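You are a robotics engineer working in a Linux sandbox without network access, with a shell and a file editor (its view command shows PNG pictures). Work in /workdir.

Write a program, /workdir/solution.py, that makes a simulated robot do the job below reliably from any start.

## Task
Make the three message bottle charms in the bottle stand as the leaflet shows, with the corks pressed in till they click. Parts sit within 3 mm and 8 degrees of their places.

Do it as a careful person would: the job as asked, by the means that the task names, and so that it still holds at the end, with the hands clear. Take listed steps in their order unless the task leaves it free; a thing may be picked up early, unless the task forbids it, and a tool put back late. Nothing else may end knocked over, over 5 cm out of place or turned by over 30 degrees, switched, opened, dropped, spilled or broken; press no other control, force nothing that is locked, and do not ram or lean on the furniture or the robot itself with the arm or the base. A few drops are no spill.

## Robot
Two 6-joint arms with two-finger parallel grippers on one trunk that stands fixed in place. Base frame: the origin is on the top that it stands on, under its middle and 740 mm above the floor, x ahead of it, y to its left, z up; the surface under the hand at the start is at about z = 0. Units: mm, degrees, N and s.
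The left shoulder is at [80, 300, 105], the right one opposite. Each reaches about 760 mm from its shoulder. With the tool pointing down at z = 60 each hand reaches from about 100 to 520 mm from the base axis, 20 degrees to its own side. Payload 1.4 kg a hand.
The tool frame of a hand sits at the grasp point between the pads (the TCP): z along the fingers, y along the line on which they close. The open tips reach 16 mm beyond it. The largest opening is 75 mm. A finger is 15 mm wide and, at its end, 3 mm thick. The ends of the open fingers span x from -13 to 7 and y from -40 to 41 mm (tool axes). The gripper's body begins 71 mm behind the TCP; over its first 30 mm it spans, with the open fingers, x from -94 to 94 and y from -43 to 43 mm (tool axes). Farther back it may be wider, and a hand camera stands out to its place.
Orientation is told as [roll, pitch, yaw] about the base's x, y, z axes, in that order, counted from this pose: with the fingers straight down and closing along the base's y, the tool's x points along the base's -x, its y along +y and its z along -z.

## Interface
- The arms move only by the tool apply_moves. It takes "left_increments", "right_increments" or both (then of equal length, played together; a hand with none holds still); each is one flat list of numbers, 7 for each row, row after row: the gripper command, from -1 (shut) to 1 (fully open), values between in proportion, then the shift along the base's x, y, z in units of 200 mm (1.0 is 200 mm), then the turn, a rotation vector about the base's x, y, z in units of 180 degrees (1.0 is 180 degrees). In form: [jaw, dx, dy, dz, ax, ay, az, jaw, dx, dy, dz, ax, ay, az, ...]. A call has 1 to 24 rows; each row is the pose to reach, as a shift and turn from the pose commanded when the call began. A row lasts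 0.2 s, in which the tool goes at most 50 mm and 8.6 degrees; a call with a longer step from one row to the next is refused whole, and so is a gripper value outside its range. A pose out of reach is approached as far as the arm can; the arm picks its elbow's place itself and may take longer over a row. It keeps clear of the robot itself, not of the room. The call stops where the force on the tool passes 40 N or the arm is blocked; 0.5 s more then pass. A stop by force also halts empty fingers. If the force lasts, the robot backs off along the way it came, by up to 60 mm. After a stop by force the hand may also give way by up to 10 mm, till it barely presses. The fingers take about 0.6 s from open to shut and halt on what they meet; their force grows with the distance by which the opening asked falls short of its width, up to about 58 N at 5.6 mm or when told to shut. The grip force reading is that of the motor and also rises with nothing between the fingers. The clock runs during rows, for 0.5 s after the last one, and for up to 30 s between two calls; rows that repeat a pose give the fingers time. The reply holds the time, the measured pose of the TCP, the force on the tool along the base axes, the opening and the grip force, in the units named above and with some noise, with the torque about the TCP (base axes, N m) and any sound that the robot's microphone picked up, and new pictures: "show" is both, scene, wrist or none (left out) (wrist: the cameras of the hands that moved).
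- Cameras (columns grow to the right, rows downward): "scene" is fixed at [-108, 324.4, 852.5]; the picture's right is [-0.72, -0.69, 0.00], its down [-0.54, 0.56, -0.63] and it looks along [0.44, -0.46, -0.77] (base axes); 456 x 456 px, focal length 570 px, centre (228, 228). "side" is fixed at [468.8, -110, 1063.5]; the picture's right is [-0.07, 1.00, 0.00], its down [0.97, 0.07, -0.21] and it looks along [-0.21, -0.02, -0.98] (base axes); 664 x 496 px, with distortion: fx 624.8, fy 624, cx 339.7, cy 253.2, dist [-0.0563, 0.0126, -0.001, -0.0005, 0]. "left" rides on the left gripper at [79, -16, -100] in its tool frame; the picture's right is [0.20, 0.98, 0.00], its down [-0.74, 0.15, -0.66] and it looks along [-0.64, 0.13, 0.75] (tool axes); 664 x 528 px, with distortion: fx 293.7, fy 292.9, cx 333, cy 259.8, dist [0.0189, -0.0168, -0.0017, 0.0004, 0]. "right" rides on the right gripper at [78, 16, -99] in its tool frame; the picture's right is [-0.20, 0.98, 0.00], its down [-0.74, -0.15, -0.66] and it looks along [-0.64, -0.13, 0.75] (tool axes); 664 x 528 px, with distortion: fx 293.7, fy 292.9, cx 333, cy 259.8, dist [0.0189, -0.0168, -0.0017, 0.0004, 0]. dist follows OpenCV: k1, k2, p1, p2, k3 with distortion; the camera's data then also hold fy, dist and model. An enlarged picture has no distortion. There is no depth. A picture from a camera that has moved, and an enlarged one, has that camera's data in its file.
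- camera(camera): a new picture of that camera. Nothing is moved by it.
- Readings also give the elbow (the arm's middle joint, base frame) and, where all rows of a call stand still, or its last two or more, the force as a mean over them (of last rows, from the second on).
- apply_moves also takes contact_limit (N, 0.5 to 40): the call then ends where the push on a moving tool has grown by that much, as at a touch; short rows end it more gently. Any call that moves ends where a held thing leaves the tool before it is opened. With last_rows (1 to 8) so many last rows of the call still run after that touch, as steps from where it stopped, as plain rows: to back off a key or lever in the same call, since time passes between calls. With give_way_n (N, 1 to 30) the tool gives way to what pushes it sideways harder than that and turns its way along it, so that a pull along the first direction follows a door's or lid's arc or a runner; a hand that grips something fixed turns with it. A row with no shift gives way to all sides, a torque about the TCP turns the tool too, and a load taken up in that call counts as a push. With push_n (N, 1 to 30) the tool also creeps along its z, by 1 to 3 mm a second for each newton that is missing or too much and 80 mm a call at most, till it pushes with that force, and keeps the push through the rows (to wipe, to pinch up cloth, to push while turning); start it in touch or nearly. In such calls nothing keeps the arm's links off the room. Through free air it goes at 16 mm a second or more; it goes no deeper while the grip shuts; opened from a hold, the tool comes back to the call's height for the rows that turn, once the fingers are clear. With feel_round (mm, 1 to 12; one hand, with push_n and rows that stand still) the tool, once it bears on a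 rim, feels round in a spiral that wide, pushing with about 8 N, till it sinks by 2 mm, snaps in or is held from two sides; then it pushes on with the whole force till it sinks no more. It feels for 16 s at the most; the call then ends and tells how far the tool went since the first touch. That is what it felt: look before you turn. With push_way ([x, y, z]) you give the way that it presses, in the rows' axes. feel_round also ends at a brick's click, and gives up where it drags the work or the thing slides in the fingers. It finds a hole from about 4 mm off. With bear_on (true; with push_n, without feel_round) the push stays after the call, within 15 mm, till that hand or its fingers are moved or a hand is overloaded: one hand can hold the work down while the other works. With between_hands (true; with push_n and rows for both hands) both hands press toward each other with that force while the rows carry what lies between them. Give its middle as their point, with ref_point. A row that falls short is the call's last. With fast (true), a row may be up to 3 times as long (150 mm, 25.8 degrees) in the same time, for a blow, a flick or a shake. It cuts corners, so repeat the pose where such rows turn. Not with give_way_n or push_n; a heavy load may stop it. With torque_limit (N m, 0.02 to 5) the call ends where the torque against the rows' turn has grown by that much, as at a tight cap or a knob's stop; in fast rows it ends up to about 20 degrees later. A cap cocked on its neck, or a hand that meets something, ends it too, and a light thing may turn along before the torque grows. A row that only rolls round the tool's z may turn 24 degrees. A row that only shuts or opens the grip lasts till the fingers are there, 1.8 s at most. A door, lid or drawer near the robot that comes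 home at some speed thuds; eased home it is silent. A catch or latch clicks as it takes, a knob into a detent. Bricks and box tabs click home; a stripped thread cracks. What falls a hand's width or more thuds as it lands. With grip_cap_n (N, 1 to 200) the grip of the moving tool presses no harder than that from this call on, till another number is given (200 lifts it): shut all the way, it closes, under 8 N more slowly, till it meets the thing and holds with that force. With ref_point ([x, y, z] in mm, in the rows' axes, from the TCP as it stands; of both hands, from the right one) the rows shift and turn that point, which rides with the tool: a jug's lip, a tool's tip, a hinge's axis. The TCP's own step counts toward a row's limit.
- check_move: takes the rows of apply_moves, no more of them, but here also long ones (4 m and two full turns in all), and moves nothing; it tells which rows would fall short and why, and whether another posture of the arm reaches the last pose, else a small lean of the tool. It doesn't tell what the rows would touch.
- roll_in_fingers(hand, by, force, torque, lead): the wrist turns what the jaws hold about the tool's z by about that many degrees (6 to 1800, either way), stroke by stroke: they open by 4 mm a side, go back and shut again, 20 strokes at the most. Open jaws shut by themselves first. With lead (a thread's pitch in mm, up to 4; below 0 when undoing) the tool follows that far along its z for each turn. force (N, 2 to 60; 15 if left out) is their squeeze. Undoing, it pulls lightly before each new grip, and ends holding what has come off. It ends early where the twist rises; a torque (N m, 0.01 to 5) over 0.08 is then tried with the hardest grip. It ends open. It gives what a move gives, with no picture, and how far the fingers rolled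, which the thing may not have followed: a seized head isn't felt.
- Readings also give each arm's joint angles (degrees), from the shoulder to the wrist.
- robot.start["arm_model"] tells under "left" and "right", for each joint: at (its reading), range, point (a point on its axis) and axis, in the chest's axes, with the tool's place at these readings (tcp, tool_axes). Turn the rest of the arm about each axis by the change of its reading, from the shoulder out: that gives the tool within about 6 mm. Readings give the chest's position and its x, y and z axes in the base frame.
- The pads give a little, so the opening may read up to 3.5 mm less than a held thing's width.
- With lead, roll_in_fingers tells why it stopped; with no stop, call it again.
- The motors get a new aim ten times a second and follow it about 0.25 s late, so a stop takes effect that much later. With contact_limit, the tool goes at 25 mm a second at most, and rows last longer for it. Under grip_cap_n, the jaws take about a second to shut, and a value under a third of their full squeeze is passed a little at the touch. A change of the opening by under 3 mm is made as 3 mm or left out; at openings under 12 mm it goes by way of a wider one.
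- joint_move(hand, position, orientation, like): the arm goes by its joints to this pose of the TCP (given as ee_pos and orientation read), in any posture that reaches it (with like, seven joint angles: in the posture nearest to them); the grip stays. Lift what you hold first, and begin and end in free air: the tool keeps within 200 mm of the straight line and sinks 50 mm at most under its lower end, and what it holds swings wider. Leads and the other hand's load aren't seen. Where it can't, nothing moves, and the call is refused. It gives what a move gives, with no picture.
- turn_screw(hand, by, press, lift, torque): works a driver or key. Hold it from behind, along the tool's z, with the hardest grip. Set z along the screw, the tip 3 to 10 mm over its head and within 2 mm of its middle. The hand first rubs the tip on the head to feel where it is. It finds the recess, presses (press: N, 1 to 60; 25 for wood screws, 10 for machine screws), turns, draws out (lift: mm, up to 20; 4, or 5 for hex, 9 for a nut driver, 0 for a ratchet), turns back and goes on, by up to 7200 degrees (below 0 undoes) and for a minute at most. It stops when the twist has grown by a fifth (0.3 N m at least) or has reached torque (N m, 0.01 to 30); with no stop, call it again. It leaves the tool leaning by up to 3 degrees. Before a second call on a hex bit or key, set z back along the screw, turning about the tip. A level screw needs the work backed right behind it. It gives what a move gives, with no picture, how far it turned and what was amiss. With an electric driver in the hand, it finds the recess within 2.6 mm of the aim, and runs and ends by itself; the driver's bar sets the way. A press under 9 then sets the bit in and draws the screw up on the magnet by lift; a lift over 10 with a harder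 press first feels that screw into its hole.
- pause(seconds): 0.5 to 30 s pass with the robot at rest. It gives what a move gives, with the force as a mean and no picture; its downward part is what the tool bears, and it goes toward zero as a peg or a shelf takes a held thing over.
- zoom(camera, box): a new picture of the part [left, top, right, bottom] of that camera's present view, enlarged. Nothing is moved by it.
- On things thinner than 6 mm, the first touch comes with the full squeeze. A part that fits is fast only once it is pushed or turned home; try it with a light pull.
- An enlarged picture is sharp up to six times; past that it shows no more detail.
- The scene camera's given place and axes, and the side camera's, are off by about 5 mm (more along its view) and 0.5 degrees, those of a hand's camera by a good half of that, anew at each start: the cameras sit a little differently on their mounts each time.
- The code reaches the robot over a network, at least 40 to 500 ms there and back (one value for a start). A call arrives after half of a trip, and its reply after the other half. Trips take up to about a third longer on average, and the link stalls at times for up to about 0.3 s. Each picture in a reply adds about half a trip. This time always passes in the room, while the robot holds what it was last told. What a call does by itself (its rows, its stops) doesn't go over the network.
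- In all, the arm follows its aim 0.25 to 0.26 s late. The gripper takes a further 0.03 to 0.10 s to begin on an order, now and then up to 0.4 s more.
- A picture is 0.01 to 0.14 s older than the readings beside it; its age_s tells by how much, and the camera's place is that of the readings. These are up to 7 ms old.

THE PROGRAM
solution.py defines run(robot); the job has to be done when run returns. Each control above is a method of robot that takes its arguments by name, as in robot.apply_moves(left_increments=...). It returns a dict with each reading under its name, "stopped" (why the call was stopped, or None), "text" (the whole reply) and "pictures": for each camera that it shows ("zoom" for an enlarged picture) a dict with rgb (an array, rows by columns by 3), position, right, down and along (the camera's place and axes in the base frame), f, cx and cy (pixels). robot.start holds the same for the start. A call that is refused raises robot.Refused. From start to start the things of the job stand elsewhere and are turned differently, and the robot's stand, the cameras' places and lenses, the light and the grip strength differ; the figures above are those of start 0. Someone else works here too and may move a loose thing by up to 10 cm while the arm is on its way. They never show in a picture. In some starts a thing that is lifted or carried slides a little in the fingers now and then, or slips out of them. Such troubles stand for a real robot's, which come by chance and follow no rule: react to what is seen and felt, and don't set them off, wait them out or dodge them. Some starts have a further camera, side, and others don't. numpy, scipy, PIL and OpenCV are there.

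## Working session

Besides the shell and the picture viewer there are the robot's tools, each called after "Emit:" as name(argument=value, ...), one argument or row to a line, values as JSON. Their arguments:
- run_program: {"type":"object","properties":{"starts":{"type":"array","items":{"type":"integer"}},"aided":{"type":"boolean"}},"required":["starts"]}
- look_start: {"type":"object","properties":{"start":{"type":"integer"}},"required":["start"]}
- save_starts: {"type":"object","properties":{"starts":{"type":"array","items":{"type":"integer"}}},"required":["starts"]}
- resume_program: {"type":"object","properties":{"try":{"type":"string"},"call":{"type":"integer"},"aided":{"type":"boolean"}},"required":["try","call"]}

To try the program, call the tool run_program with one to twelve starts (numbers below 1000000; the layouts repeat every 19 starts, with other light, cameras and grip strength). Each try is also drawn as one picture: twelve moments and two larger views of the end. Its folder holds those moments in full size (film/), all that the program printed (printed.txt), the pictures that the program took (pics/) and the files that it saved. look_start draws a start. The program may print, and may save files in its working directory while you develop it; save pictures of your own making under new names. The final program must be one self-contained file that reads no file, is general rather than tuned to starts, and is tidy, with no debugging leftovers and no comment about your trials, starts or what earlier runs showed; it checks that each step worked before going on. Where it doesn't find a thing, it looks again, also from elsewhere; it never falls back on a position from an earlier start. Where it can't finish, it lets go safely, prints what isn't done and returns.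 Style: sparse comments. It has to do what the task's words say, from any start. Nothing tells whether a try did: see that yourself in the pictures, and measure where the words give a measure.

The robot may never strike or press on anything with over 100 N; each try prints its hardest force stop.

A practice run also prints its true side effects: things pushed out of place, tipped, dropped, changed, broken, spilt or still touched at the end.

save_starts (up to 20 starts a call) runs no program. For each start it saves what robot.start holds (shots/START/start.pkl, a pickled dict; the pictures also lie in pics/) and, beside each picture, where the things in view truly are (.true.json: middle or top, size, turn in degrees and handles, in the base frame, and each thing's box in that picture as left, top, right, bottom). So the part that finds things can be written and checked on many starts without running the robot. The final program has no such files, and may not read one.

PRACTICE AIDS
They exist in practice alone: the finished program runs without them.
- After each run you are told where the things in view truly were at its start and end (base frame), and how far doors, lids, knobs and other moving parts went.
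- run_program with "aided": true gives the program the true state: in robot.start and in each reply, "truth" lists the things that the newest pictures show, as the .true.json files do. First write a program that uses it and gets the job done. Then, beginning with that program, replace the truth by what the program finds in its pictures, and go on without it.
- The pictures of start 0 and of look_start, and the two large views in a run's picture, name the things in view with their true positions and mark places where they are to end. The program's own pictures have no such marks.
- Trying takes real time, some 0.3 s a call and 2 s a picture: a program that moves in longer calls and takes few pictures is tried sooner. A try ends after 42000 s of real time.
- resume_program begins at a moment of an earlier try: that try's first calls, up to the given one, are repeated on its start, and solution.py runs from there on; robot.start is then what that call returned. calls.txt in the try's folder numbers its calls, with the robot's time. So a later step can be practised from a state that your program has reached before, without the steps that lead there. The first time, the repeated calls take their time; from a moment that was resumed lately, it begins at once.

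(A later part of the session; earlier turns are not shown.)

Emit:
resume_program(
  try="034_start112",
  call=120,
)

```text
start 112: the program ran to its end; ended at 214 s after 0 calls; force stops 0; side effects: vial is still touched; picture: runs/036_start112/film.png
truly, at the start (base frame, mm): charm bottle middle [500.0, -47.0, 10.0], turned 90.0 degrees; pink glass pearl middle [449.0, -587.0, 7.0], turned 3.0 degrees; blue paper scroll middle [478.0, -372.0, 23.0], turned 0.0 degrees; charm bottle middle [456.0, -15.0, 37.0], turned 95.0 degrees; yellow glass pearl middle [466.0, -548.0, 15.0], turned -68.0 degrees; green paper scroll middle [386.0, -621.0, 15.0], turned 116.0 degrees; charm bottle middle [455.0, 70.0, 37.0], turned -106.0 degrees; teal glass pearl middle [367.0, -351.0, 15.0], turned -58.0 degrees; red paper scroll middle [496.0, -477.0, 15.0], turned 129.0 degrees; cork stopper middle [350.0, 33.0, 18.0], turned 39.0 degrees; cork stopper middle [414.0, -74.0, 18.0], turned -145.0 degrees; cork stopper middle [335.0, -62.0, 18.0], turned 96.0 degrees; floral fabric middle [387.0, 330.0, 24.0], its own corners [[320.0, 420.0, 5.0], [261.0, 324.0, 0.0], [400.0, 241.0, 26.0], [510.0, 243.0, 1.0]], 23% lying open; black glass pearl middle [307.0, -427.0, 18.0], turned -90.0 degrees; scroll board middle [357.0, -452.0, 9.0], turned -90.0 degrees; purple paper scroll middle [417.0, -477.0, 23.0], turned -90.0 degrees
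truly, at the end (base frame, mm): charm bottle middle [494.0, -40.0, 43.0], turned 93.0 degrees; pink glass pearl middle [449.0, -587.0, 7.0], turned 3.0 degrees; blue paper scroll middle [478.0, -372.0, 23.0], turned 0.0 degrees; charm bottle middle [456.0, -15.0, 37.0], turned 95.0 degrees; yellow glass pearl middle [466.0, -548.0, 15.0], turned -68.0 degrees; green paper scroll middle [386.0, -621.0, 15.0], turned 116.0 degrees; charm bottle middle [317.0, -141.0, 41.0], turned -120.0 degrees; teal glass pearl middle [367.0, -351.0, 15.0], turned -58.0 degrees; red paper scroll middle [496.0, -477.0, 15.0], turned 129.0 degrees; cork stopper middle [350.0, 33.0, 18.0], turned 39.0 degrees; cork stopper middle [414.0, -74.0, 18.0], turned -145.0 degrees; cork stopper middle [335.0, -62.0, 18.0], turned 96.0 degrees; bottle charm leaflet middle [632.0, -186.0, 133.0], turned -89.0 degrees; bottle board middle [333.0, 39.0, 10.0], turned -96.0 degrees; bottle stand middle [317.0, -197.0, 11.0], turned -90.0 degrees; floral fabric middle [387.0, 330.0, 24.0], its own corners [[320.0, 420.0, 5.0], [261.0, 324.0, 0.0], [400.0, 241.0, 26.0], [510.0, 243.0, 1.0]], 23% lying open
clock: 214.3
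left_ee_pos: [508.6, -34.1, 58.2]
left_orientation: [-15.0, -25.3, 9.4]
left_ft_force: [0.5, 0.6, -1.6]
left_wrist_torque: [0.01, 0.0, 0.01]
left_gripper_width: 18.4
left_grasp_force: 32.6
left_joint angles: [35.6, 49.6, 0.0, 51.7, 50.2, 96.3, 40.1]
left_elbow: [240.0, 171.1, 275.9]
right_ee_pos: [261.6, -297.6, 427.7]
right_orientation: [1.0, -63.1, -0.9]
right_ft_force: [-0.1, -0.4, 0.7]
right_wrist_torque: [0.01, -0.02, 0.01]
right_gripper_width: 35.9
right_grasp_force: 0.0
right_joint angles: [1.3, -25.1, 0.0, 62.1, 80.0, 91.0, 1.0]
right_elbow: [-32.1, -302.0, 344.0]
left joints allow a turn about the tool's z of: [160.0, -70.0]
chest position: [-0.1, -0.0, 104.9]
chest axes: [[1.0, 0.0, 0.0], [0.0, 1.0, 0.0], [0.0, 0.0, 1.0]]
```

```bash
cd /workdir; cp bak/final1.py solution.py
```

```text
(no output)
```

```bash
cd /workdir; ls; ls src bak; wc -l src/*; cat src/a_geom.py
```

```text
__pycache__
b1.txt
b2.txt
bak
bench.py
big.py
build.sh
cases.py
dev.py
e1.py
ed.py
fake.py
fits.py
ins.py
lg.sh
log.txt
mont.py
old_geom.py
old_view.py
peers.py
pics
replan.py
res.sh
runs
shots
slips.py
solution.py
src
start0
t1.py
t10.py
t11.py
t12.py
t13.py
t14.py
t15.py
t16.py
t17.py
t18.py
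t19.py
t2.py
t20.py
t21.py
t22.py
t23.py
t24.py
t25.py
t26.py
t3.py
t30.py
t31.py
t32.py
t33.py
t34.py
t35.py
t36.py
t37.py
t38.py
t39.py
t4.py
t40.py
t41.py
t42.py
t43.py
t44.py
t45.py
t46.py
t47.py
t48.py
t49.py
t5.py
t50.py
t51.py
t52.py
t53.py
t54.py
t55.py
t56.py
t57.py
t6.py
t60.py
t7.py
t8.py
t9.py
tab.py
tf.py
tg.py
tl.py
tn.py
tr.py
v
vs.py
wig.py
wrapl.py
bak:
c10a
c10b
c10c
c10d
c4a
c5a
c5b
c6a
c6b
c7a
c8a
c8b
c9a
final1.py
src_281812

src:
a_geom.py
b_view.py
c_room.py
d_parts.py
e_arm.py
f_cell.py
g_sight.py
h_plan.py
i_job.py
w_run.py
x_collect.py
x_dev.py
x_exp.py
x_fing.py
x_fric.py
x_inj.py
x_pinch.py
x_res.py
x_restore.py
   186 src/a_geom.py
    86 src/b_view.py
   296 src/c_room.py
   536 src/d_parts.py
   280 src/e_arm.py
   238 src/f_cell.py
   235 src/g_sight.py
   274 src/h_plan.py
   367 src/i_job.py
     6 src/w_run.py
    45 src/x_collect.py
   131 src/x_dev.py
     5 src/x_exp.py
    49 src/x_fing.py
    14 src/x_fric.py
    22 src/x_inj.py
    47 src/x_pinch.py
    12 src/x_res.py
    24 src/x_restore.py
  2853 total
"""Makes three message bottle charms in the stand: bottles, then pearls, scrolls and corks.

The hand cameras find the boards, the stand and the parts, and calibrate both arms on them as the work goes on.
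Lengths are in mm, angles in degrees, and poses are 4 x 4 matrices in the base frame.
"""

import collections
import functools
import heapq
import itertools
import math
import re

import cv2
import numpy as np
from scipy import ndimage
from scipy.spatial.transform import Rotation

EX, EY, EZ = np.eye(3)


class Trouble(Exception):
    """A step did not work out."""


# ---------------------------------------------------------------- geometry

def norm(v):
    return np.sqrt(np.einsum("...i,...i", v, v))


def unit(v):
    v = np.asarray(v, float)
    return v / np.maximum(norm(v), 1e-12)[..., None]


def turn(axis, degrees):
    """Rotation matrices about one axis, for one angle or many."""
    x, y, z = unit(axis)
    K = np.array([[0, -z, y], [z, 0, -x], [-y, x, 0]])
    a = np.radians(degrees)[..., None, None]
    return np.eye(3) + np.sin(a) * K + (1 - np.cos(a)) * (K @ K)


def rot(degrees):
    return cv2.Rodrigues(np.radians(np.asarray(degrees, float)))[0]


def rotvec(R):
    return Rotation.from_matrix(R).as_rotvec(degrees=True)


def pose(R=None, p=(0, 0, 0)):
    R, p = np.eye(3) if R is None else R, np.asarray(p, float)
    T = np.zeros(np.broadcast_shapes(R.shape[:-2], p.shape[:-1]) + (4, 4))
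    T[..., :3, :3], T[..., :3, 3], T[..., 3, 3] = R, p, 1
    return T


def shift(p):
    return pose(None, p)


def nudge(six):
    return pose(rot(six[3:]), six[:3])


def inv(T):
    R = np.swapaxes(T[..., :3, :3], -1, -2)
    return pose(R, -(R @ T[..., :3, 3:])[..., 0])


def move(T, pts):
    pts = np.asarray(pts, float)
    if T.ndim == 2:
        return pts @ T[:3, :3].T + T[:3, 3]
    return pts @ np.swapaxes(T[:, :3, :3], 1, 2) + T[:, None, :3, 3]


def gap(A, B):
    """Distance and angle between two poses."""
    return norm(A[:3, 3] - B[:3, 3]), norm(rotvec(A[:3, :3].T @ B[:3, :3]))


def blend(A, B, t):
    return pose(rot(t * rotvec(B[:3, :3] @ A[:3, :3].T)) @ A[:3, :3], A[:3, 3] + t * (B[:3, 3] - A[:3, 3]))


def flat(x, y, yaw, z=0.0):
    return pose(turn(EZ, yaw), (x, y, z))


def wrap(a, period=360.0):
    return (a + period / 2) % period - period / 2


def heading(v):
    return np.degrees(np.arctan2(v[..., 1], v[..., 0]))


def bearing(degrees):
    a = np.radians(degrees)
    return np.stack([np.cos(a), np.sin(a), 0 * a], axis=-1)


def angle(a, b):
    return np.degrees(np.arccos(np.clip((unit(a) * unit(b)).sum(-1), -1, 1)))


def grid(*axes):
    return np.stack(np.meshgrid(*axes, indexing="ij"), axis=-1).reshape(-1, len(axes)).astype(float)


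def slope(f, x, h=1e-3):
    """Value and Jacobian of f at x."""
    y = f(x)
    return y, np.array([(f(x + d) - y) / h for d in np.eye(len(x)) * h]).T


# ---------------------------------------------------------------- kinematics

# The arm with all joints at zero, from the foot of its first axis.
AXES = np.array([EZ, EY, EY, EY, -EZ, EX])
PIVOTS = np.array([[0, 0, 0], [20, 0, 105], [20, 0, 369], [265, 0, 429], [339, 0, 429], [339, 0, 429.0]])
TWISTS = np.array([pose(np.cross(np.eye(3), axis), np.cross(point, axis)) - np.diag([0, 0, 0, 1])
                   for axis, point in zip(AXES, PIVOTS)])
TOOL = pose(np.array([-EZ, EY, EX]).T, (505.3, 0, 385))
CENTRES = np.array([[0, 0, 60], [20, 0, 237], [150, 0, 420], [330, 0, 460], [360, 0, 429], [440, 0, 425.0]])
MASSES = np.array([0, 1.4, 1.0, 0.45, 0.4, 0.7])
LOW = np.array([-140, -86, -86, -87, -86, -117.0])
HIGH = np.array([140, 116, 83, 87, 86, 117.0])
DOWN = np.diag([-1.0, 1.0, -1.0])


def links(q):
    a = np.radians(q)[..., None, None]
    joints = np.eye(4) + np.sin(a) * TWISTS + (1 - np.cos(a)) * (TWISTS @ TWISTS)
    return list(itertools.accumulate(np.moveaxis(joints, -3, 0), np.matmul))


def fk(q):
    return links(q)[-1] @ TOOL


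def ik(T):
    """Joint angles for tool poses, limits unchecked; NaN where out of reach."""
    x, z = T[..., :3, 0], T[..., :3, 2]
    w = T[..., :3, 3] - 166.3 * z - 44 * x
    q1 = heading(w)
    out, side = bearing(q1), bearing(q1 + 90)
    q5 = -np.arcsin(np.clip((z * side).sum(-1), -1, 1))
    pitch = np.arctan2(-z[..., 2], (z * out).sum(-1))
    r, h = (w * out).sum(-1) - 74 * np.cos(pitch) - 20, w[..., 2] + 74 * np.sin(pitch) - 105
    upper, fore, d = 264.0, math.hypot(245, 60), np.hypot(r, h)
    d = np.where((d > 110) & (d < upper + fore - 0.5), d, np.nan)
    q2 = np.arctan2(r, h) - np.arccos((upper ** 2 + d ** 2 - fore ** 2) / (2 * upper * d))
    q23 = np.arctan2(upper * np.cos(q2) - h, r - upper * np.sin(q2)) + math.atan2(60, 245)
    under = -np.sin(pitch)[..., None] * out - np.cos(pitch)[..., None] * EZ
    q6 = np.arctan2((np.cross(under, x) * z).sum(-1), (under * x).sum(-1))
    return np.degrees(np.stack([np.radians(q1), q2, q23 - q2, pitch - q23, q5, q6], axis=-1))


def slack(q):
    """Degrees left to the nearest joint limit."""
    return np.nan_to_num(np.minimum(q - LOW, HIGH - q).min(-1), nan=-99.0)


def loads(q):
    """Torque of the arm's weight on each joint, in N m."""
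    frames = links(q)
    moment, mass, out = 0.0, 0.0, []
    for T, axis, point, centre, m in reversed(list(zip(frames, AXES, PIVOTS, CENTRES, MASSES))):
        moment, mass = moment + m * (T[..., :3, :3] @ centre + T[..., :3, 3]), mass + m
        lever = moment - mass * (T[..., :3, :3] @ point + T[..., :3, 3])
        out.append((np.cross(lever, -9.81e-3 * EZ) * (T[..., :3, :3] @ axis)).sum(-1))
    return np.stack(out[::-1], axis=-1)


def read_pose(reply, hand):
    R = Rotation.from_euler("xyz", reply[hand + "_orientation"], degrees=True).as_matrix()
    return pose(R @ DOWN, reply[hand + "_ee_pos"])


def tool_frame(yaw, lean=0.0, side=0.0):
    """Tool axes; a positive lean lowers the camera's side of the hand."""
    return turn(EZ, yaw) @ turn(EX, side) @ turn(EY, np.negative(lean)) @ DOWN
```

```bash
cd /workdir; cat src/e_arm.py
```

```text
# ---------------------------------------------------------------- arms

def slab(*sections):
    """Corners of a solid given by sections (z, x from, x to, y from, y to)."""
    return np.array([(x, y, z) for z, x0, x1, y0, y1 in sections for x in (x0, x1) for y in (y0, y1)], float)


def skin(corners, step):
    """Points along the edges and across the faces of a solid of two sections."""
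    a, b, c = (np.linspace(0, 1, int(norm(corners[k] - corners[0]) / step) + 2) for k in (4, 2, 1))
    t = grid(a, b, c)
    t = t[((t == 0) | (t == 1)).any(1)]
    weights = np.prod([np.where(grid([0, 1], [0, 1], [0, 1])[:, k], t[:, k:k + 1], 1 - t[:, k:k + 1])
                       for k in range(3)], axis=0)
    return weights @ corners


# A finger's sections, with y counted outward from its pad.
FINGER = [(16, -6, 6.5, 0, 3), (6, -15.5, 7, 0, 5), (-10, -30.5, 7, 0, 8.5), (-34, -54, 7.5, 0, 19),
          (-52, -95, 8, 0, 27), (-68, -96, 8, 0, 27)]
BODY = [slab((-64, -94, 8, -43, 43), (-86, -94, 8, -43, 43)), slab((-86, -90, -14, -28, 28), (-175, -72, -14, -28, 28))]
FULL_OPENING = 75.0
SOFTNESS = 1.1  # mm by which the tool gives way to a newton
PARKED = np.array([0, -25, -28, 80, 0, 0.0])


def fingers(opening):
    solids = [slab(a, b) + (0, opening / 2, 0) for a, b in zip(FINGER, FINGER[1:])]
    return solids + [solid * (1, -1, 1) for solid in solids]


@functools.lru_cache(None)
def hand_points(opening, fine):
    if not fine:
        return np.unique(np.vstack(fingers(opening) + BODY), axis=0)
    return np.unique(np.vstack([skin(solid, 5 if solid[:, 2].min() >= -20 else 14) for solid in fingers(opening)]
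                               + [skin(solid, 20) for solid in BODY]).round(1), axis=0)


# Balls on the wrist and the forearm, as (link, centre with all joints at zero, radius).
ARM_BALLS = ([(3, (339, 0, z), 42) for z in (470, 500)] + [(3, (300, 0, 440), 42), (2, (265, 0, 429), 48)]
             + [(2, (x, 0, 429), 38) for x in (80, 140, 200)] + [(2, (20, 0, 369), 60)])
UPPER_BALLS = [(1, (20, 0, z), 42) for z in (170, 235, 300)] + [(0, (10, 0, 40), 70), (0, (10, 0, 100), 52)]


class Arm:
    """One arm: its commands, its readings, and the true poses behind them."""

    def __init__(self, robot, hand, estimate):
        self.robot, self.hand, self.estimate = robot, hand, estimate
        self.side = 1 if hand == "left" else -1
        self.base = shift((60, 300 * self.side, 0))
        self.reply, self.jaw, self.lash, self.travelled = robot.start, 1.0, 0.0, 0.0
        self.command = read_pose(robot.start, hand)
        self.q = ik(inv(self.base) @ self.command)
        self.mount = inv(self.command) @ View(robot.start["pictures"][hand]).told
        block = self.mount[:3, 3] + (4, 0, -10)
        ball = 20 * unit(grid(*[(-1, 0, 1)] * 3))
        self.camera_points = np.vstack([block + ball, np.linspace(block, (-10, block[1], -125), 6)])
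        self.gains, self.tints = np.ones(3, np.float32), []
        self.held, self.taken, self.grasp, self.lead = None, np.eye(4), np.eye(4), np.zeros(3)
        self.snapped = self.crept = False

    @property
    def errors(self):
        return self.estimate[self.hand]

    @property
    def opening(self):
        return self.reply[self.hand + "_gripper_width"]

    @property
    def force(self):
        return np.array(self.reply.get(self.hand + "_mean force", self.reply[self.hand + "_ft_force"]))

    def foot(self, errors):
        return self.base @ nudge(errors[ERROR["foot"]])

    def true_pose(self, q, errors=None, torque=None):
        errors = self.errors if errors is None else errors
        q = q + joint_error(errors, loads(q) if torque is None else torque, self.lash)
        return self.foot(errors) @ fk(q) @ nudge(errors[ERROR["drift"]])

    def joints_for(self, T):
        """The readings at which the tool truly stands at T."""
        errors = self.errors
        q = ik(inv(self.foot(errors)) @ T @ inv(nudge(errors[ERROR["drift"]])))
        return q - joint_error(errors, loads(q - errors[ERROR["offset"]]), self.lash)

    @property
    def tool(self):
        return self.true_pose(self.q)

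    @property
    def lens(self):
        """The camera's pose in the tool's frame."""
        return nudge(self.errors[ERROR["mount"]]) @ self.mount

    def frames(self, q):
        return self.foot(self.errors) @ np.array(links(q + joint_error(self.errors, loads(q), 0.0)))

    def shape(self, frames, opening, fine):
        """Points and radii that cover the hand and the forearm, for many postures."""
        own = np.vstack([hand_points(round(opening), fine), self.camera_points])
        pts = [move(frames[5] @ TOOL, own)] + [move(frames[k], [centre]) for k, centre, _ in ARM_BALLS]
        spare = np.clip((10 - own[:, 2]) * 0.035, 0, 3)
        return np.concatenate(pts, axis=1), np.r_[spare, [ball[2] for ball in ARM_BALLS]]

    def parked(self, which):
        frames = links(PARKED)
        return [(move(self.base @ frames[k], centre), radius) for k, centre, radius in which]

    def note(self, reply):
        self.reply = reply
        for sound in re.findall("snap|click|pop", str(reply.get("heard"))):
            self.snapped = sound != "pop"
        self.arrive(ik(inv(self.base) @ read_pose(reply, self.hand)))

    def arrive(self, q):
        if np.isfinite(q).all():
            self.lash = float(np.clip(self.lash + (q[0] - self.q[0]) / 0.08, -1, 1))
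            self.travelled += np.abs(q - self.q).max()
            self.q = q

    def follow(self, path, jaws=None, **options):
        """Plays rows of joint angles; gives the reason if the robot stopped them."""
        poses = self.base @ fk(np.array(path))
        jaws = [self.jaw] * len(poses) if jaws is None else jaws
        for k in range(0, len(poses), 24):
            rows = [[jaw, *(T[:3, 3] - self.command[:3, 3]) / 200, *rotvec(T[:3, :3] @ self.command[:3, :3].T) / 180]
                    for jaw, T in zip(jaws[k:k + 24], poses[k:k + 24])]
            try:
                reply = self.robot.apply_moves(**{self.hand + "_increments": np.ravel(rows).tolist()}, **options)
            except self.robot.Refused as refusal:
                raise Trouble(f"a move was refused: {refusal}")
            self.command, self.jaw = poses[k + len(rows) - 1], jaws[k + len(rows) - 1]
            if not reply["stopped"]:
                for q in path[k:k + len(rows)]:
                    if abs(q[0] - self.q[0]) > 0.5:
                        self.arrive(q)
            self.note(reply)
            short = re.findall(r"short by ([\d.]+) mm", reply["text"])
            if reply["stopped"] or max(map(float, short), default=0) > 2.5:
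                self.command = read_pose(reply, self.hand)
                return reply["stopped"] or "the pose is out of reach"
        return None

    def check_command(self):
        """In free air: brings the pose that is thought to be commanded in line with the readings."""
        reading = read_pose(self.reply, self.hand)
        far, turned = gap(self.command, reading)
        self.command = blend(self.command, reading, 1.0 if self.crept or far > 7 or turned > 2.5 else 0.15)
        self.crept = False

    @property
    def aim(self):
        """The joint angles that are commanded."""
        return ik(inv(self.base) @ self.command)

    def straight(self, T, step):
        """Joint angles along a straight line to a true pose."""
        A = self.true_pose(self.aim)
        far, turned = gap(A, T)
        n = int(max(far / step, turned / min(7.0, step / 2))) + 1
        return self.joints_for(np.array([blend(A, T, (k + 1) / n) for k in range(n)]))

    def line(self, T, step=15.0, **options):
        """A straight move to a true pose; gives the reason if it was stopped."""
        path = self.straight(shift(self.lead) @ T, step)
        if slack(path).min() < -1:
            raise Trouble("a straight move is out of reach")
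        return self.follow([*path, path[-1]], **options)

    def approach(self, *poses, step=10.0):
        """Goes through poses in free air, and learns on the way how far the tool trails its command."""
        for T in poses:
            stopped = self.line(T, step)
            if stopped:
                raise Trouble(f"the {self.hand} arm was stopped: {stopped}")
            self.lead = np.clip(self.lead + 0.65 * self.short_of(T), -4, 4)

    def wiggle(self, T):
        """Circles round a pose that the tool presses toward, so that a part that has caught on a rim slips in."""
        circles = np.repeat([1.5, 2.5, 0], [8, 8, 2])[:, None] * bearing(np.arange(18) * 45.0)
        return self.follow(self.joints_for(shift(self.lead + self.short_of(T) * (1, 1, 0) + circles) @ T))

    def short_of(self, T):
        """The way that the fingertips or the held part still have to go to a pose."""
        point = EZ * 12 if self.held is None else self.grasp[:3, 3]
        return move(T, point) - move(self.tool, point)

    def rise(self, T):
        """Goes up toward a pose as far as the joints allow."""
        path, self.lead = np.clip(self.straight(T, 10.0), LOW, HIGH), np.zeros(3)
        path = [self.aim, *path[np.isfinite(path).all(1)]]
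        self.go_freely(path[1:] + path[-1:])

    def go_freely(self, path):
        stopped = self.follow(path)
        if stopped:
            raise Trouble(f"the {self.hand} arm was stopped: {stopped}")
        self.check_command()

    def swing(self, stops):
        """Goes through sets of joint angles, in rows as long as are allowed."""
        path, q, self.lead = [], self.aim, np.zeros(3)
        for goal in stops:
            n = 1
            while True:
                steps = np.linspace(q, goal, n + 1)
                poses = fk(steps)
                if all(far < 38 and turned < 7.8 for far, turned in map(gap, poses, poses[1:])):
                    break
                n += 1
            path += list(steps[1:])
            q = goal
        self.go_freely(path + [q])

    def set_opening(self, mm, rows=2, **options):
        jaw = float(np.clip(2 * mm / FULL_OPENING - 1, -1, 1))
        self.follow([self.aim] * rows, [jaw] * rows, **options)

    def holds(self):
        least = 2 * self.held.radius - 6
        if self.opening > least and self.reply["stopped"]:
            self.set_opening(0)
        return self.opening > least

    def push(self, newtons):
        self.crept = True
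        self.follow([self.aim] * 8, push_n=newtons)

    def ease_off(self):
        """Takes back most of the way by which a push has crept past what it pressed on."""
        self.command = read_pose(self.reply, self.hand) @ shift(EZ * np.clip(SOFTNESS * self.force[2], 0, 32))
        self.lead = np.zeros(3)
        self.line(self.tool @ shift(EZ * 4), 6.0)

    def balance(self, view):
        """Sets the camera's colours so that the boards' felt is neutral."""
        for name in set(view.matched) - {"stand"}:
            own = grid(np.arange(-100, 101, 10), [-110, -90, 0, 10, 110], [FELT_Z])
            uv = view.pixels(move(self.estimate.place(name), own))
            felt = sample(view.rgb, uv)[view.sees(uv)] + 1
            self.tints += list(felt[:, 1:2] / felt)
        if self.tints:
            view.gains = self.gains = np.median(self.tints, axis=0).astype(np.float32)

    def mask(self, view):
        T = view.T @ inv(self.lens)
        for solid in fingers(self.opening) + BODY:
            view.hide(move(T, solid), 1.0)

    def picture(self):
        """A wide picture, and the camera's pose as a function of this arm's errors."""
        view = View(self.robot.camera(camera=self.hand)["pictures"][self.hand])
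        q = ik(inv(self.base) @ view.told @ inv(self.mount))
        torque = loads(q)
        self.estimate.age(self.hand, self.travelled)
        self.travelled = 0.0

        def camera(errors):
            return self.true_pose(q, errors, torque) @ nudge(errors[ERROR["mount"]]) @ self.mount

        view.T = camera(self.errors)
        self.mask(view)
        return view, camera

    def enlarge(self, wide, pts, most=6.0):
        """An enlarged picture round some points of a wide one."""
        uv = wide.pixels(pts)
        half = np.clip(((uv.max(0) - uv.min(0)) / wide.size).max(), 1 / most, 1) * (wide.size - 1) / 2
        middle = np.clip((uv.max(0) + uv.min(0)) / 2, half, wide.size - 1 - half)
        box = np.round(np.r_[middle - half, middle + half]).astype(int).tolist()
        view = View(self.robot.zoom(camera=self.hand, box=box)["pictures"]["zoom"])
        view.T, view.gains = wide.T @ inv(wide.told) @ view.told, self.gains
        self.mask(view)
        return view
```

```bash
cd /workdir; cat src/f_cell.py
```

```text
# ---------------------------------------------------------------- finding ways

RINGS = grid([-75, -25, 25, 75], [-50], [FELT_Z + 7])
# The table's far, left and right edges from the stand; walls or furniture may rise there.
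TABLE = (425, 684, -640)
SEARCH = ((50, 0, 270), (80, 70, 270), (80, -70, 270), (120, 0, 300), (0, 0, 260), (70, 0, 320), (150, 0, 270))


def outside(d):
    """Distance from a box, given the distances from its pairs of faces."""
    return norm(np.maximum(d, 0)) + np.minimum(d.max(-1), 0)


def box_distance(own, y, a, b, top):
    return outside(np.stack([np.abs(own[..., 0]) - a, np.abs(own[..., 1] - y) - b, own[..., 2] - top], axis=-1))


class Cell:
    """Both arms and what stands round them."""

    def __init__(self, robot):
        self.robot, self.estimate = robot, Estimate()
        self.arms = {hand: Arm(robot, hand, self.estimate) for hand in ("right", "left")}
        self.leaflet, self.parts, self.cloth, self.astray = None, [], Cloth(), set()
        self.shunned = None  # a place round which the stand and its charms may be anywhere
        self.random = np.random.default_rng(0)

    def other(self, arm):
        return self.arms["left" if arm.hand == "right" else "right"]

    def ground(self, pts):
        """Height of the table, board or rack under some points."""
        z = np.zeros(np.shape(pts)[:-1])
        for name, place in self.estimate.places().items():
            x, y, _ = np.moveaxis(move(inv(place), pts), -1, 0)
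            for middle, a, b, top in fixture_boxes(name) + [(0, *FELT, FELT_Z)] * (name != "stand"):
                z = np.maximum(z, top * ((np.abs(x) < a) & (np.abs(y - middle) < b)))
        return z

    def behind_leaflet(self, pts):
        x, y, z = np.moveaxis(move(inv(self.leaflet), pts), -1, 0)
        return -outside(np.stack([np.abs(x) - 214, 0.45 * z - 0.89 * y - 1, z - 270], axis=-1))

    def distance(self, pts, skip=(), cloth=12.0):
        """Distance from points to the nearest thing on the table; the fabric may be entered by some mm."""
        shape, pts = pts.shape[:-1], pts.reshape(-1, 3)
        d = np.minimum(pts[:, 2], np.hypot(pts[:, 0] - 8 + 0.22 * np.maximum(pts[:, 2] - 100, 0), pts[:, 1]) - 58)
        if self.leaflet is None:
            limits = [d, pts[:, 2] - 80, 0.9 * (400 - pts[:, 0]) + 0.45 * pts[:, 2], 380 - pts[:, 1], 840 + pts[:, 1]]
            return np.min(limits, axis=0).reshape(shape)
        x, y = (pts[:, :2] - self.estimate["stand"][:2]).T
        d = np.min([d, -self.behind_leaflet(pts), TABLE[0] - x, TABLE[1] - y, y - TABLE[2]], axis=0)
        if self.shunned is not None:
            d = np.minimum(d, box_distance(move(inv(self.shunned), pts), 0, 170, 120, 98))
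        low = pts[:, 2] < 115
        near, e = pts[low], d[low]
        e = np.minimum(e, self.cloth.distance(near) + cloth)
        for name, place in self.estimate.places().items():
            own = move(inv(place), near)
            close = (own[:, 2] < 65) & (np.abs(own[:, :2]).max(1) < 175)
            gaps = [box_distance(own[close], *box) for box in fixture_boxes(name)]
            if name == "scroll board":
                gaps += [norm(own[close] - ring) - 10 for ring in RINGS]
            e[close] = np.minimum(e[close], np.min(gaps, axis=0))
        for part in self.parts:
            if part not in skip:
                close = np.flatnonzero(np.abs(near[:, 1] - part.place[1]) < part.reach + 45)
                close = close[np.abs(near[close] - part.place).max(1) < part.reach + 45]
                if len(close):
                    e[close] = np.minimum(e[close], part.distance(near[close]))
        d[low] = e
        return d.reshape(shape)

    def room_for(self, arm, q, opening, skip=(), fine=True):
        """Free room round the arm at each set of joint angles; far below zero where they are out of range."""
        q = np.asarray(q).reshape(-1, 6)
        room = np.full(len(q), -99.0)
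        balls = self.other(arm).parked(ARM_BALLS + UPPER_BALLS + [(5, (440, 0, 410), 115)])
        for chunk in np.array_split(np.flatnonzero(slack(q) > 0), len(q) // 300 + 1):
            if len(chunk):
                frames = arm.frames(q[chunk])
                pts, radii = arm.shape(frames, opening, fine)
                d = (self.distance(pts, skip) - radii).min(1)
                pts, radii = arm.shape(frames, opening, False)
                for centre, radius in balls:
                    d = np.minimum(d, (norm(pts - centre) - radii).min(1) - radius - 5)
                hand = move(frames[5] @ TOOL, np.vstack([arm.camera_points[:27], skin(BODY[0], 45), [(0, 0, 16)]]))
                for k, centre, radius in ARM_BALLS + UPPER_BALLS:
                    if k < 3:
                        d = np.minimum(d, norm(hand - move(frames[k], [centre])).min(1) - radius - (6 if k else 30))
                room[chunk] = d
        return room

    def way(self, arm, goal):
        """Sets of joint angles to go through, clear of everything."""
        start, skip = arm.aim, [arm.held]

        def room(q):
            free = self.room_for(arm, q, arm.opening, skip)
            if arm.held is not None:
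                carried = move(arm.true_pose(q) @ arm.grasp, arm.held.points())
                free = np.minimum(free, self.distance(carried, skip).min(1))
            return free

        ends = room(np.array([start, goal]))

        def tightest(stops):
            """The least room on a way, leaving out what its ends make unavoidable."""
            q = np.vstack([np.linspace(a, b, int(np.abs(a - b).max() / 2.0) + 2)
                           for a, b in zip([start] + stops, stops)])
            tips = arm.true_pose(q)[:, :3, 3]
            lowest = np.minimum(*[min(tips[k, 2], 95) - 8 + 0.6 * norm(tips - tips[k]) for k in (0, -1)])
            too_low = (np.minimum(lowest, 100) - tips[:, 2]).max()
            gone = [np.maximum(np.abs(q - q[k]).max(1) * 2, norm(tips - tips[k])) for k in (0, -1)]
            need = np.minimum(*[min(end, 15) - 0.5 + 0.12 * far for end, far in zip(ends, gone)])
            free = room(q)
            return free[free < need].min(initial=99.0 if too_low < 0 else 7 - too_low / 15)

        def raised(q, by):
            T = arm.true_pose(q)
            for inward in (0, 0.5, 1.0):
                back = unit((arm.base[:3, 3] - T[:3, 3]) * (1, 1, 0)) * by * inward
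                up = np.clip(arm.joints_for(shift(EZ * by + back) @ T), LOW + 1, HIGH - 1)
                if np.isfinite(up).all():
                    return up
            return q

        tries = [[goal]] + [[raised(start, a), raised(goal, b), goal]
                            for a, b in ((30, 30), (70, 70), (0, 110), (110, 0), (120, 120))]
        best = (-99.0, None)
        for k in range(90):
            if k < len(tries):
                stops = tries[k]
            else:
                middle = np.clip((start + goal) / 2 + self.random.normal((0, -15, -10, 0, 0, 0), 14), LOW + 1, HIGH - 1)
                a, b = self.random.uniform(5, 90, 2)
                stops = [raised(start, a), middle, raised(goal, b), goal]
            best = max(best, (tightest(stops), stops), key=lambda way: way[0])
            if best[0] > max(22 - 0.6 * max(k - 10, 0), 4):
                return best[1]
        return None

    def travel(self, arm, goal):
        stops = self.way(arm, goal) if slack(goal) > 0 else None
        if stops is None:
            raise Trouble(f"no free way for the {arm.hand} arm")
        arm.swing(stops)

    def park(self, arm):
        if np.abs(arm.q - PARKED).max() > 3:
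            self.travel(arm, PARKED)

    def look(self, arm):
        """A wide picture whose pose is fitted to the fixtures."""
        view, camera = arm.picture()
        if arm.held is not None:
            view.hide(move(arm.tool @ arm.grasp, arm.held.points()), 3.0)
        view.matched, lost = self.estimate.update(view, arm.hand, camera)
        for name in RACKS:
            if name in lost or (name not in self.estimate.known and (name != "stand" or view.matched)):
                if self.estimate.find(view, arm.hand, camera, name):
                    view.matched.append(name)
        self.astray = self.astray.union(lost).difference(view.matched)
        arm.balance(view)
        return view

    def clear_view(self, eye, target):
        """How far the line of sight to a point passes from everything but the part that is there."""
        line = target + unit(eye - target) * np.arange(16, norm(eye - target), 5.0)[:, None]
        return self.distance(line, [part for part in self.parts if part.distance(target) < 3], cloth=6.0).min()

    def viewpoints(self, arm, target, distance, slant=0.0, unlike=(), across=None):
        """Joint angles from which the hand's camera has a point in plain view, best first."""
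        rays = np.array([-turn(EZ, b) @ turn(EY, a) @ EZ for a in range(0, 61, 10)
                         for b in range(0, 360, 30 if a else 360)])
        rolls = turn(EZ, np.arange(0, 360, 15.0))
        sight = unit(arm.lens[:3, :3] @ (0, -0.42, 1))
        frames, costs = [], []
        for ray in rays:
            R = along_axis(ray) @ rolls @ along_axis(sight).T
            frames.append(pose(R, target - ray * distance - R @ arm.lens[:3, 3]))
            cost = abs(angle(ray, -EZ) - slant) + (0 if across is None else max(40 - angle(ray, across), 0))
            if self.leaflet is not None:
                cost += 4 * np.clip(9 - self.clear_view(target - ray * distance, target), 0, 15)
            costs.append(cost)
        q = arm.joints_for(np.concatenate(frames))
        cost = np.repeat(costs, len(rolls)) + 0.08 * np.abs(q - arm.q).max(1)
        for seen in unlike:
            cost += 0.5 * np.maximum(70 - np.abs(q - seen).max(1), 0)
        q, cost = q[slack(q) > 2], cost[slack(q) > 2]
        q = q[np.argsort(cost)[:300]]
        return q[self.room_for(arm, q, arm.opening, fine=False) > 25]

    def look_at(self, arm, target, distance, **options):
        self.park(self.other(arm))
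        for q in self.viewpoints(arm, target, distance, **options)[:4]:
            stops = self.way(arm, q)
            if stops is not None:
                arm.swing(stops)
                return self.look(arm)
        return None

    def seek_stand(self, arm):
        """Looks round from higher up for a stand that did not show in its place."""
        self.shunned, used = self.estimate.place("stand"), []
        try:
            for x, y, distance in SEARCH:
                self.look_at(arm, self.shunned[:3, 3] + (x, y, 0), distance, slant=10, unlike=used)
                used.append(arm.q)
                if "stand" not in self.astray:
                    return
        finally:
            self.shunned = None
        raise Trouble("the stand was not found again")

    def map_room(self):
        """Finds the boards, the stand and the leaflet, and calibrates both arms on them."""
        views = []
        tours = {"right": [(320, -480), (300, -250), (360, -20), (340, -400), (300, -200), (330, -600)],
                 "left": [(340, 40), (380, 120), (320, -40), (360, 20)]}
        for hand, targets in tours.items():
            arm, used = self.arms[hand], []
            for k, target in enumerate(targets * 2):
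                if k >= len(targets) and len(self.estimate.known) == len(RACKS):
                    break
                distance = 370 if k < 3 else 300
                view = self.look_at(arm, np.array([*target, 0.0]), distance, slant=10 * (k % 3), unlike=used)
                used.append(arm.q)
                if view is not None and view.matched:
                    views.append(view)
        missing = set(RACKS) - self.estimate.known
        if missing:
            raise Trouble("not found: " + ", ".join(missing))
        self.leaflet = find_leaflet(views, self.estimate.places())
        for view in views:
            self.cloth.carve(view)
```

```bash
cd /workdir; cat src/i_job.py src/w_run.py
```

```text
# ---------------------------------------------------------------- handling parts

SQUEEZE = {"bottle": 35, "pearl": 14, "scroll": 10, "cork": 25}
IN_GRIP, ON_TOP = (10, 15, 20, 24), (12, 20, 26, 30, 30)
NUDGES = np.vstack([np.zeros((2, 3)), 1.5 * bearing(np.array([0.0, 120, 240]))])


class Hands(Planner):
    """Takes parts, carries them and puts them in."""

    def grip(self, arm, part, hold):
        """Goes over a part, looks once more and takes hold of it; gives the picture from above it."""
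        in_part = inv(part.T) @ hold.tool
        self.park(self.other(arm))
        arm.set_opening(hold.opening)
        self.travel(arm, arm.joints_for(above(hold.tool, HOVER)))
        wide = self.look(arm)
        if self.clear_view(wide.eye, part.place) > 2:
            if not self.follow_up(part, self.zoom(arm, wide, (part.place, part.reach + 12))):
                raise Trouble(f"the {part} does not show where it was")
            self.seat(part)
        self.scan(arm, wide, part.place, 130)
        tool = part.T @ in_part
        if self.room_for(arm, arm.joints_for(tool), hold.opening, [part])[0] < 0:
            raise Trouble(f"no room to take the {part}")
        arm.approach(*[above(tool, by) for by in (26, 14, 6, 0)])
        for _ in range(2):
            if norm(arm.short_of(tool)) > 1.6:
                arm.approach(tool)
        arm.set_opening(0, grip_cap_n=SQUEEZE[part.kind])
        grasp = as_held(part, inv(arm.tool) @ part.T)
        if not 2 * part.radius - 4 < arm.opening < part.width(grasp) + 2:
            raise Trouble(f"the fingers missed the {part}")
        arm.held, arm.taken, arm.grasp = part, grasp, grasp
        return wide

    def lift(self, arm, part, hold):
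        """Picks a part up; tells whether it came without the fabric."""
        before = self.grip(arm, part, hold)
        arm.rise(above(arm.tool, HOVER))
        if hold.fabric > 2 * FABRIC_GAP:
            return True
        before.hide(move(part.T, part.points()), 3.0)
        return not cloth_moved(before, self.look(arm), part.place)

    def measure(self, arm, slot=None):
        """Looks at the held part, and at the bottle that it is meant for."""
        part, bottle = arm.held, self.installed.get(("bottle", slot))
        if not arm.holds():
            raise Trouble(f"the {part} has left the fingers")
        balls = [(move(arm.tool, arm.grasp[:3, 3]), part.reach + 14)]
        if bottle is not None:
            balls.append((self.mouth(part.kind, slot), 16))
        view = self.zoom(arm, self.look(arm), *balls)
        self.gauge(arm, view)
        if part.kind == "cork" and slot is not None:
            arm.grasp = arm.grasp @ inv(part.T) @ part.eyelet(view)[0]
        if bottle is not None:
            view.hide(move(part.T, part.points()), 2.0)
            if self.follow_up(bottle, view, 2):
                self.seat(bottle)

    def carry(self, arm, target, slot=None):
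        """Brings the held part over a target, as measured there; gives the hold for it, if there is one."""
        moved, stand_sure = False, slot is None
        for _ in range(7):
            if "stand" in self.astray and not stand_sure:
                self.seek_stand(arm)
                stand_sure = True
            aim = target()
            hold = None if aim is None else self.putting(arm, arm.held, arm.grasp, aim)
            if hold is None:
                break
            far, turned = gap(above(hold.tool, HOVER), arm.tool)
            if moved and far < 12 and turned < 9:
                return hold
            stops = self.way(arm, arm.joints_for(above(hold.tool, HOVER)))
            if stops is None:
                self.tried.append(hold.tool)
                continue
            arm.swing(stops)
            moved = True
            try:
                self.measure(arm, slot)
            except Trouble:
                if slot is not None or not arm.holds():
                    raise
        return None

    def let_go(self, arm, opening):
        part, tool = arm.held, arm.tool
        part.T, part.P, part.view = tool @ arm.grasp, spread(1.0, 2.0), None
        arm.set_opening(opening)
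        arm.held = None
        arm.rise(above(tool, HOVER))

    def set_down(self, arm, planned=None):
        """Puts the held part down as planned, or else wherever the grasp allows; tells whether it stayed so."""
        part = arm.held
        part.T = arm.tool @ arm.grasp
        level = unit(part.axis * (1, 1, 0) + 1e-3 * EX)
        for target in (planned, self.put_aside(part), self.put_aside(part, level),
                       self.put_aside(part, part.axis, (0, 5, 10))):
            hold = self.carry(arm, lambda: target)
            if hold is not None:
                break
        else:
            hold = self.straight_down(arm)
        arm.approach(*[above(hold.tool, by) for by in (20, 9, 4)])
        arm.line(hold.tool, 3.0)
        self.let_go(arm, hold.opening)
        stayed = self.follow_up(part, self.zoom(arm, self.look(arm), (part.place, part.reach + 12)))
        if stayed:
            self.seat(part)
        return stayed

    def straight_down(self, arm):
        """The lowest hold right under the hand in which nothing is touched."""
        part, opening = arm.held, arm.opening + 8
        tools = shift(np.outer(np.arange(0, 400, 2.0), -EZ)) @ arm.tool
        room = np.minimum(self.room_for(arm, arm.joints_for(tools), opening, [part]),
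                          self.distance(move(tools @ arm.grasp, part.points()), [part]).min(1))
        return Hold(0.0, tools[np.argmin(np.r_[room[1:] > 0.5, False])], opening, 0.0)

    def insert(self, arm, slot):
        """Brings the held part home and lets go of it."""
        part = arm.held

        def target():
            return self.in_stand(part, arm.grasp, slot, measured=True)

        def home():
            """The tool's pose at the end, and how deep the part is in by then."""
            if target() is None:
                raise Trouble(f"the {part} has slid in the fingers")
            place = target().poses[0, :3, 3]
            return pose(heading_kept, place) @ inv(arm.grasp), (self.mouth(part.kind, slot) - place)[2] + part.depth(EZ)

        hold = self.carry(arm, target, slot)
        if hold is None:
            raise Trouble(f"the {part} sits badly in the fingers")
        heading_kept = (hold.tool @ arm.grasp)[:3, :3]
        self.tried.append(hold.tool)
        for aside in NUDGES:
            tool, depth = home()
            arm.approach(*[shift(EZ * (max(depth, 0) + by)) @ tool for by in (18, 11)])
            self.measure(arm, slot)
            tool, depth = home()
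            tool = shift(aside) @ tool
            if norm(arm.short_of(tool)[:2]) > 12:
                raise Trouble(f"the {part} is not over its place any more")
            for _ in range(3):
                arm.approach(*[shift(EZ * (max(depth, 0) + by)) @ tool for by in (6, 2.5)])
                if norm(arm.short_of(tool)[:2]) < 0.6:
                    break
            inside = shift(EZ * max(depth - 7, 0)) @ tool
            stopped = arm.line(inside, 2.5)
            if not stopped and arm.short_of(inside)[2] < -2.6:
                stopped = arm.wiggle(inside)
            if not stopped and arm.short_of(inside)[2] > -3.2:
                break
        else:
            raise Trouble(f"the {part} does not go in")
        if part.kind == "cork":
            arm.set_opening(0, grip_cap_n=200)
            self.press(arm, IN_GRIP)
        else:
            arm.line(tool, 2.5)
        self.let_go(arm, hold.opening)

    @staticmethod
    def press(arm, forces):
        """Presses ever harder till the cork clicks, and takes the push off again."""
        for newtons in forces:
            if not arm.snapped:
                arm.push(newtons)
        arm.ease_off()

    def press_on_top(self, arm, cork, slot):
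        """Presses a cork that stands loose in its bottle with the fingertips, one on each side of the eyelet."""
        wide = self.look(arm)
        cork.T = pose(along_axis(EZ, cork.T[:3, :3]), self.mouth("cork", slot) + EZ * (SEATED["cork"] + 1))
        if not self.follow_up(cork, self.zoom(arm, wide, (cork.place, cork.reach + 12))):
            raise Trouble("the cork does not stand in its bottle")
        top = self.mouth("cork", slot) + EZ * (SEATED["cork"] + 7)
        tool = pose(along_axis(-EZ, arm.tool[:3, :3]), top) @ shift(-16 * EZ)
        arm.set_opening(10)
        arm.approach(*[shift(EZ * by) @ tool for by in (22, 14, 9, 1)])
        self.press(arm, ON_TOP)
        arm.rise(above(tool, HOVER))

    def free_hands(self):
        """After a mishap: brings both hands into free air and empties them."""
        for arm in self.arms.values():
            if arm.held is not None and not arm.holds():
                arm.held.T = arm.tool @ arm.grasp
                self.forget(arm.held)
                arm.held = None
            if arm.held is None and arm.jaw == -1:
                arm.set_opening(arm.opening + 9)
            if arm.tool[2, 3] < 105 and self.room_for(arm, arm.q, arm.opening, [arm.held])[0] < 25:
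                arm.rise(above(arm.tool, min(HOVER, 120 - arm.tool[2, 3])))
            if arm.held is not None:
                self.set_down(arm)


# ---------------------------------------------------------------- the job

ORDER = {"bottle": [None] * 3, "pearl": PEARLS, "scroll": SCROLLS, "cork": [None] * 3}
SLOTS = ("left", "middle", "right")


class Job(Hands):
    """Makes the charms in the leaflet's order, and checks each step."""

    def __init__(self, robot):
        super().__init__(robot)
        self.aligned = set()

    def peer(self, slot):
        """An enlarged picture from straight above a place in the stand."""
        for hand in ("right", "right", "left", "left"):
            arm, mouth = self.arms[hand], self.mouth("bottle", slot)
            wide = self.look_at(arm, mouth + EZ * 48, 185)
            if wide is not None and "stand" in self.astray:
                self.seek_stand(arm)
            elif wide is not None and norm(self.mouth("bottle", slot) - mouth) < 8:
                return self.zoom(arm, wide, (mouth + EZ * 48, 22))
        raise Trouble("no view into the stand")

    def confirm(self, part, slot):
        """Looks whether a part is in its place, and notes it as done if so."""
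        view = self.peer(slot)
        part.T = pose(along_axis(EZ, part.T[:3, :3]), self.mouth(part.kind, slot) + EZ * SEATED[part.kind])
        part.P = spread(1.0, 1.5)
        if part.kind in ("bottle", "cork"):
            there = self.follow_up(part, view) and norm((part.place - self.mouth(part.kind, slot))[:2]) < 2
        else:
            there = part.shows_inside(view)
        if not there:
            self.forget(part)
            raise Trouble(f"the {part} is not in the stand")
        self.seat(part)
        part.home, self.installed[part.kind, slot] = slot, part

    def fetch(self, kind, slot):
        """A loose part for a slot, freshly measured, or None."""
        look = ORDER[kind][slot] or kind

        def loose():
            return [part for part in self.parts if part.look == look and part.home is None]

        def effort(part):
            away = norm(part.place - self.mouth(kind, slot))
            return -999 if away < 25 else away - 300 * part.axis[2] + 900 * part.tries

        for _ in range(4):
            if look in self.last_seen or all(part.tries for part in loose()):
                self.survey([look], self.last_seen.pop(look, self.mouth(kind, slot)))
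            self.weed()
            if not loose():
                break
            part = min(loose(), key=effort)
            if self.inspect(part):
                part.tries += 1
                return part
        return None

    def install(self, kind, slot):
        part, failures = self.fetch(kind, slot), len(self.tried)
        if part is None and kind in ("bottle", "cork"):
            raise Trouble(f"no loose {kind} was found")
        if part is None:
            # It may have dropped into its bottle.
            self.parts.append(new_part(ORDER[kind][slot]))
            return self.confirm(self.parts[-1], slot)
        for _ in range(6):
            plan = self.plan(part, slot)
            if plan is None:
                raise Trouble(f"no way to take the {part}")
            arm = plan.arm
            self.tried.append(plan.pick.tool)
            alone = self.lift(arm, part, plan.pick)
            if alone and plan.target is None:
                break
            stayed = self.set_down(arm, plan.target if alone else self.close_by(part, arm.grasp, 24))
            if not alone:
                self.cloth.extend(move(arm.tool, EZ * 12))
            if not stayed and not self.inspect(part):
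                raise Trouble(f"the {part} did not stay where it was set down")
        else:
            raise Trouble(f"the {part} did not get to the stand")
        arm.snapped = False
        try:
            self.insert(arm, slot)
        except Trouble:
            if arm.held is None or arm.holds() or norm((arm.tool[:3, 3] - self.mouth(kind, slot))[:2]) > 30:
                raise
            self.let_go(arm, 2 * part.radius + 8)
        if kind == "cork" and not arm.snapped:
            self.press_on_top(arm, part, slot)
            if not arm.snapped:
                raise Trouble("the cork did not click")
        self.confirm(part, slot)
        del self.tried[failures:]

    def align(self, slot):
        """Sees to it that a finished charm stands upright, with its eyelet facing the front."""
        cork = self.installed["cork", slot]
        for _ in range(4):
            view = self.peer(slot)
            foot = move(self.estimate.place("stand"), (HOLES[slot], 0, STAND_FLOOR))
            if not self.follow_up(cork, view):
                axis = unit(cork.slide(view, [cork.T], 12)[1][0] - foot)
                cork.T = pose(along_axis(axis, cork.T[:3, :3]), foot + axis * norm(cork.place - foot))
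                if not self.follow_up(cork, view):
                    raise Trouble("a cork does not show in the stand")
            cork.T = cork.eyelet(view)[0]
            askew = wrap(heading(cork.T[:3, 0]) - self.estimate["stand"][2], 180)
            lean = np.degrees(np.cross(EZ, unit(cork.place - foot)))
            if abs(askew) < 4 and norm(lean) < 2:
                return self.aligned.add(slot)
            self.twist(cork, -askew, shift(foot) @ pose(rot(-lean)) @ shift(-foot))

    def twist(self, cork, degrees, righting):
        """Takes a charm by its cork, turns it about its axis and rights it."""
        arm, tools = self.arms["right"], cork.T @ pose(SPINS) @ inv(pose(DOWN, EZ * 13))
        for share in (1.0, 0.5, 0.25):
            spin = pose(turn(EZ, degrees * share))
            free = self.room_for(arm, arm.joints_for(righting @ cork.T @ spin @ inv(cork.T) @ tools), 34, [cork]) > 2
            for _, hold in self.holds(arm, tools[free], np.zeros(free.sum()), [34, 28], [cork]):
                self.grip(arm, cork, hold)
                arm.line(righting @ arm.tool @ arm.grasp @ spin @ inv(arm.grasp), 8.0)
                return self.let_go(arm, hold.opening)
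        raise Trouble("no way to turn the charm")

    def attempt(self, step, *arguments):
        try:
            self.free_hands()
            step(*arguments)
        except (Trouble, self.robot.Refused, ValueError, IndexError, cv2.error) as trouble:
            print(f"Mishap: {trouble}.")

    def work(self):
        self.map_room()
        self.survey(COUNTS)
        before = None
        for kind in ORDER:
            for slot in [0, 1, 2] * 6:
                if (kind, slot) not in self.installed and (before is None or (before, slot) in self.installed):
                    self.attempt(self.install, kind, slot)
            before = kind
        for slot in [0, 1, 2] * 2:
            if ("cork", slot) in self.installed and slot not in self.aligned:
                self.attempt(self.align, slot)

    def finish(self):
        for arm in list(self.arms.values()) * 2:
            self.attempt(self.park, arm)
        for slot, name in enumerate(SLOTS):
            undone = [kind for kind in ORDER if (kind, slot) not in self.installed]
            if undone:
                print(f"Not done: the {name} charm lacks its {', '.join(undone)}.")
            elif slot not in self.aligned:
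                print(f"Not done: the {name} charm was not seen upright with its eyelet to the front.")


def run(robot):
    job = Job(robot)
    job.attempt(job.work)
    job.finish()
```

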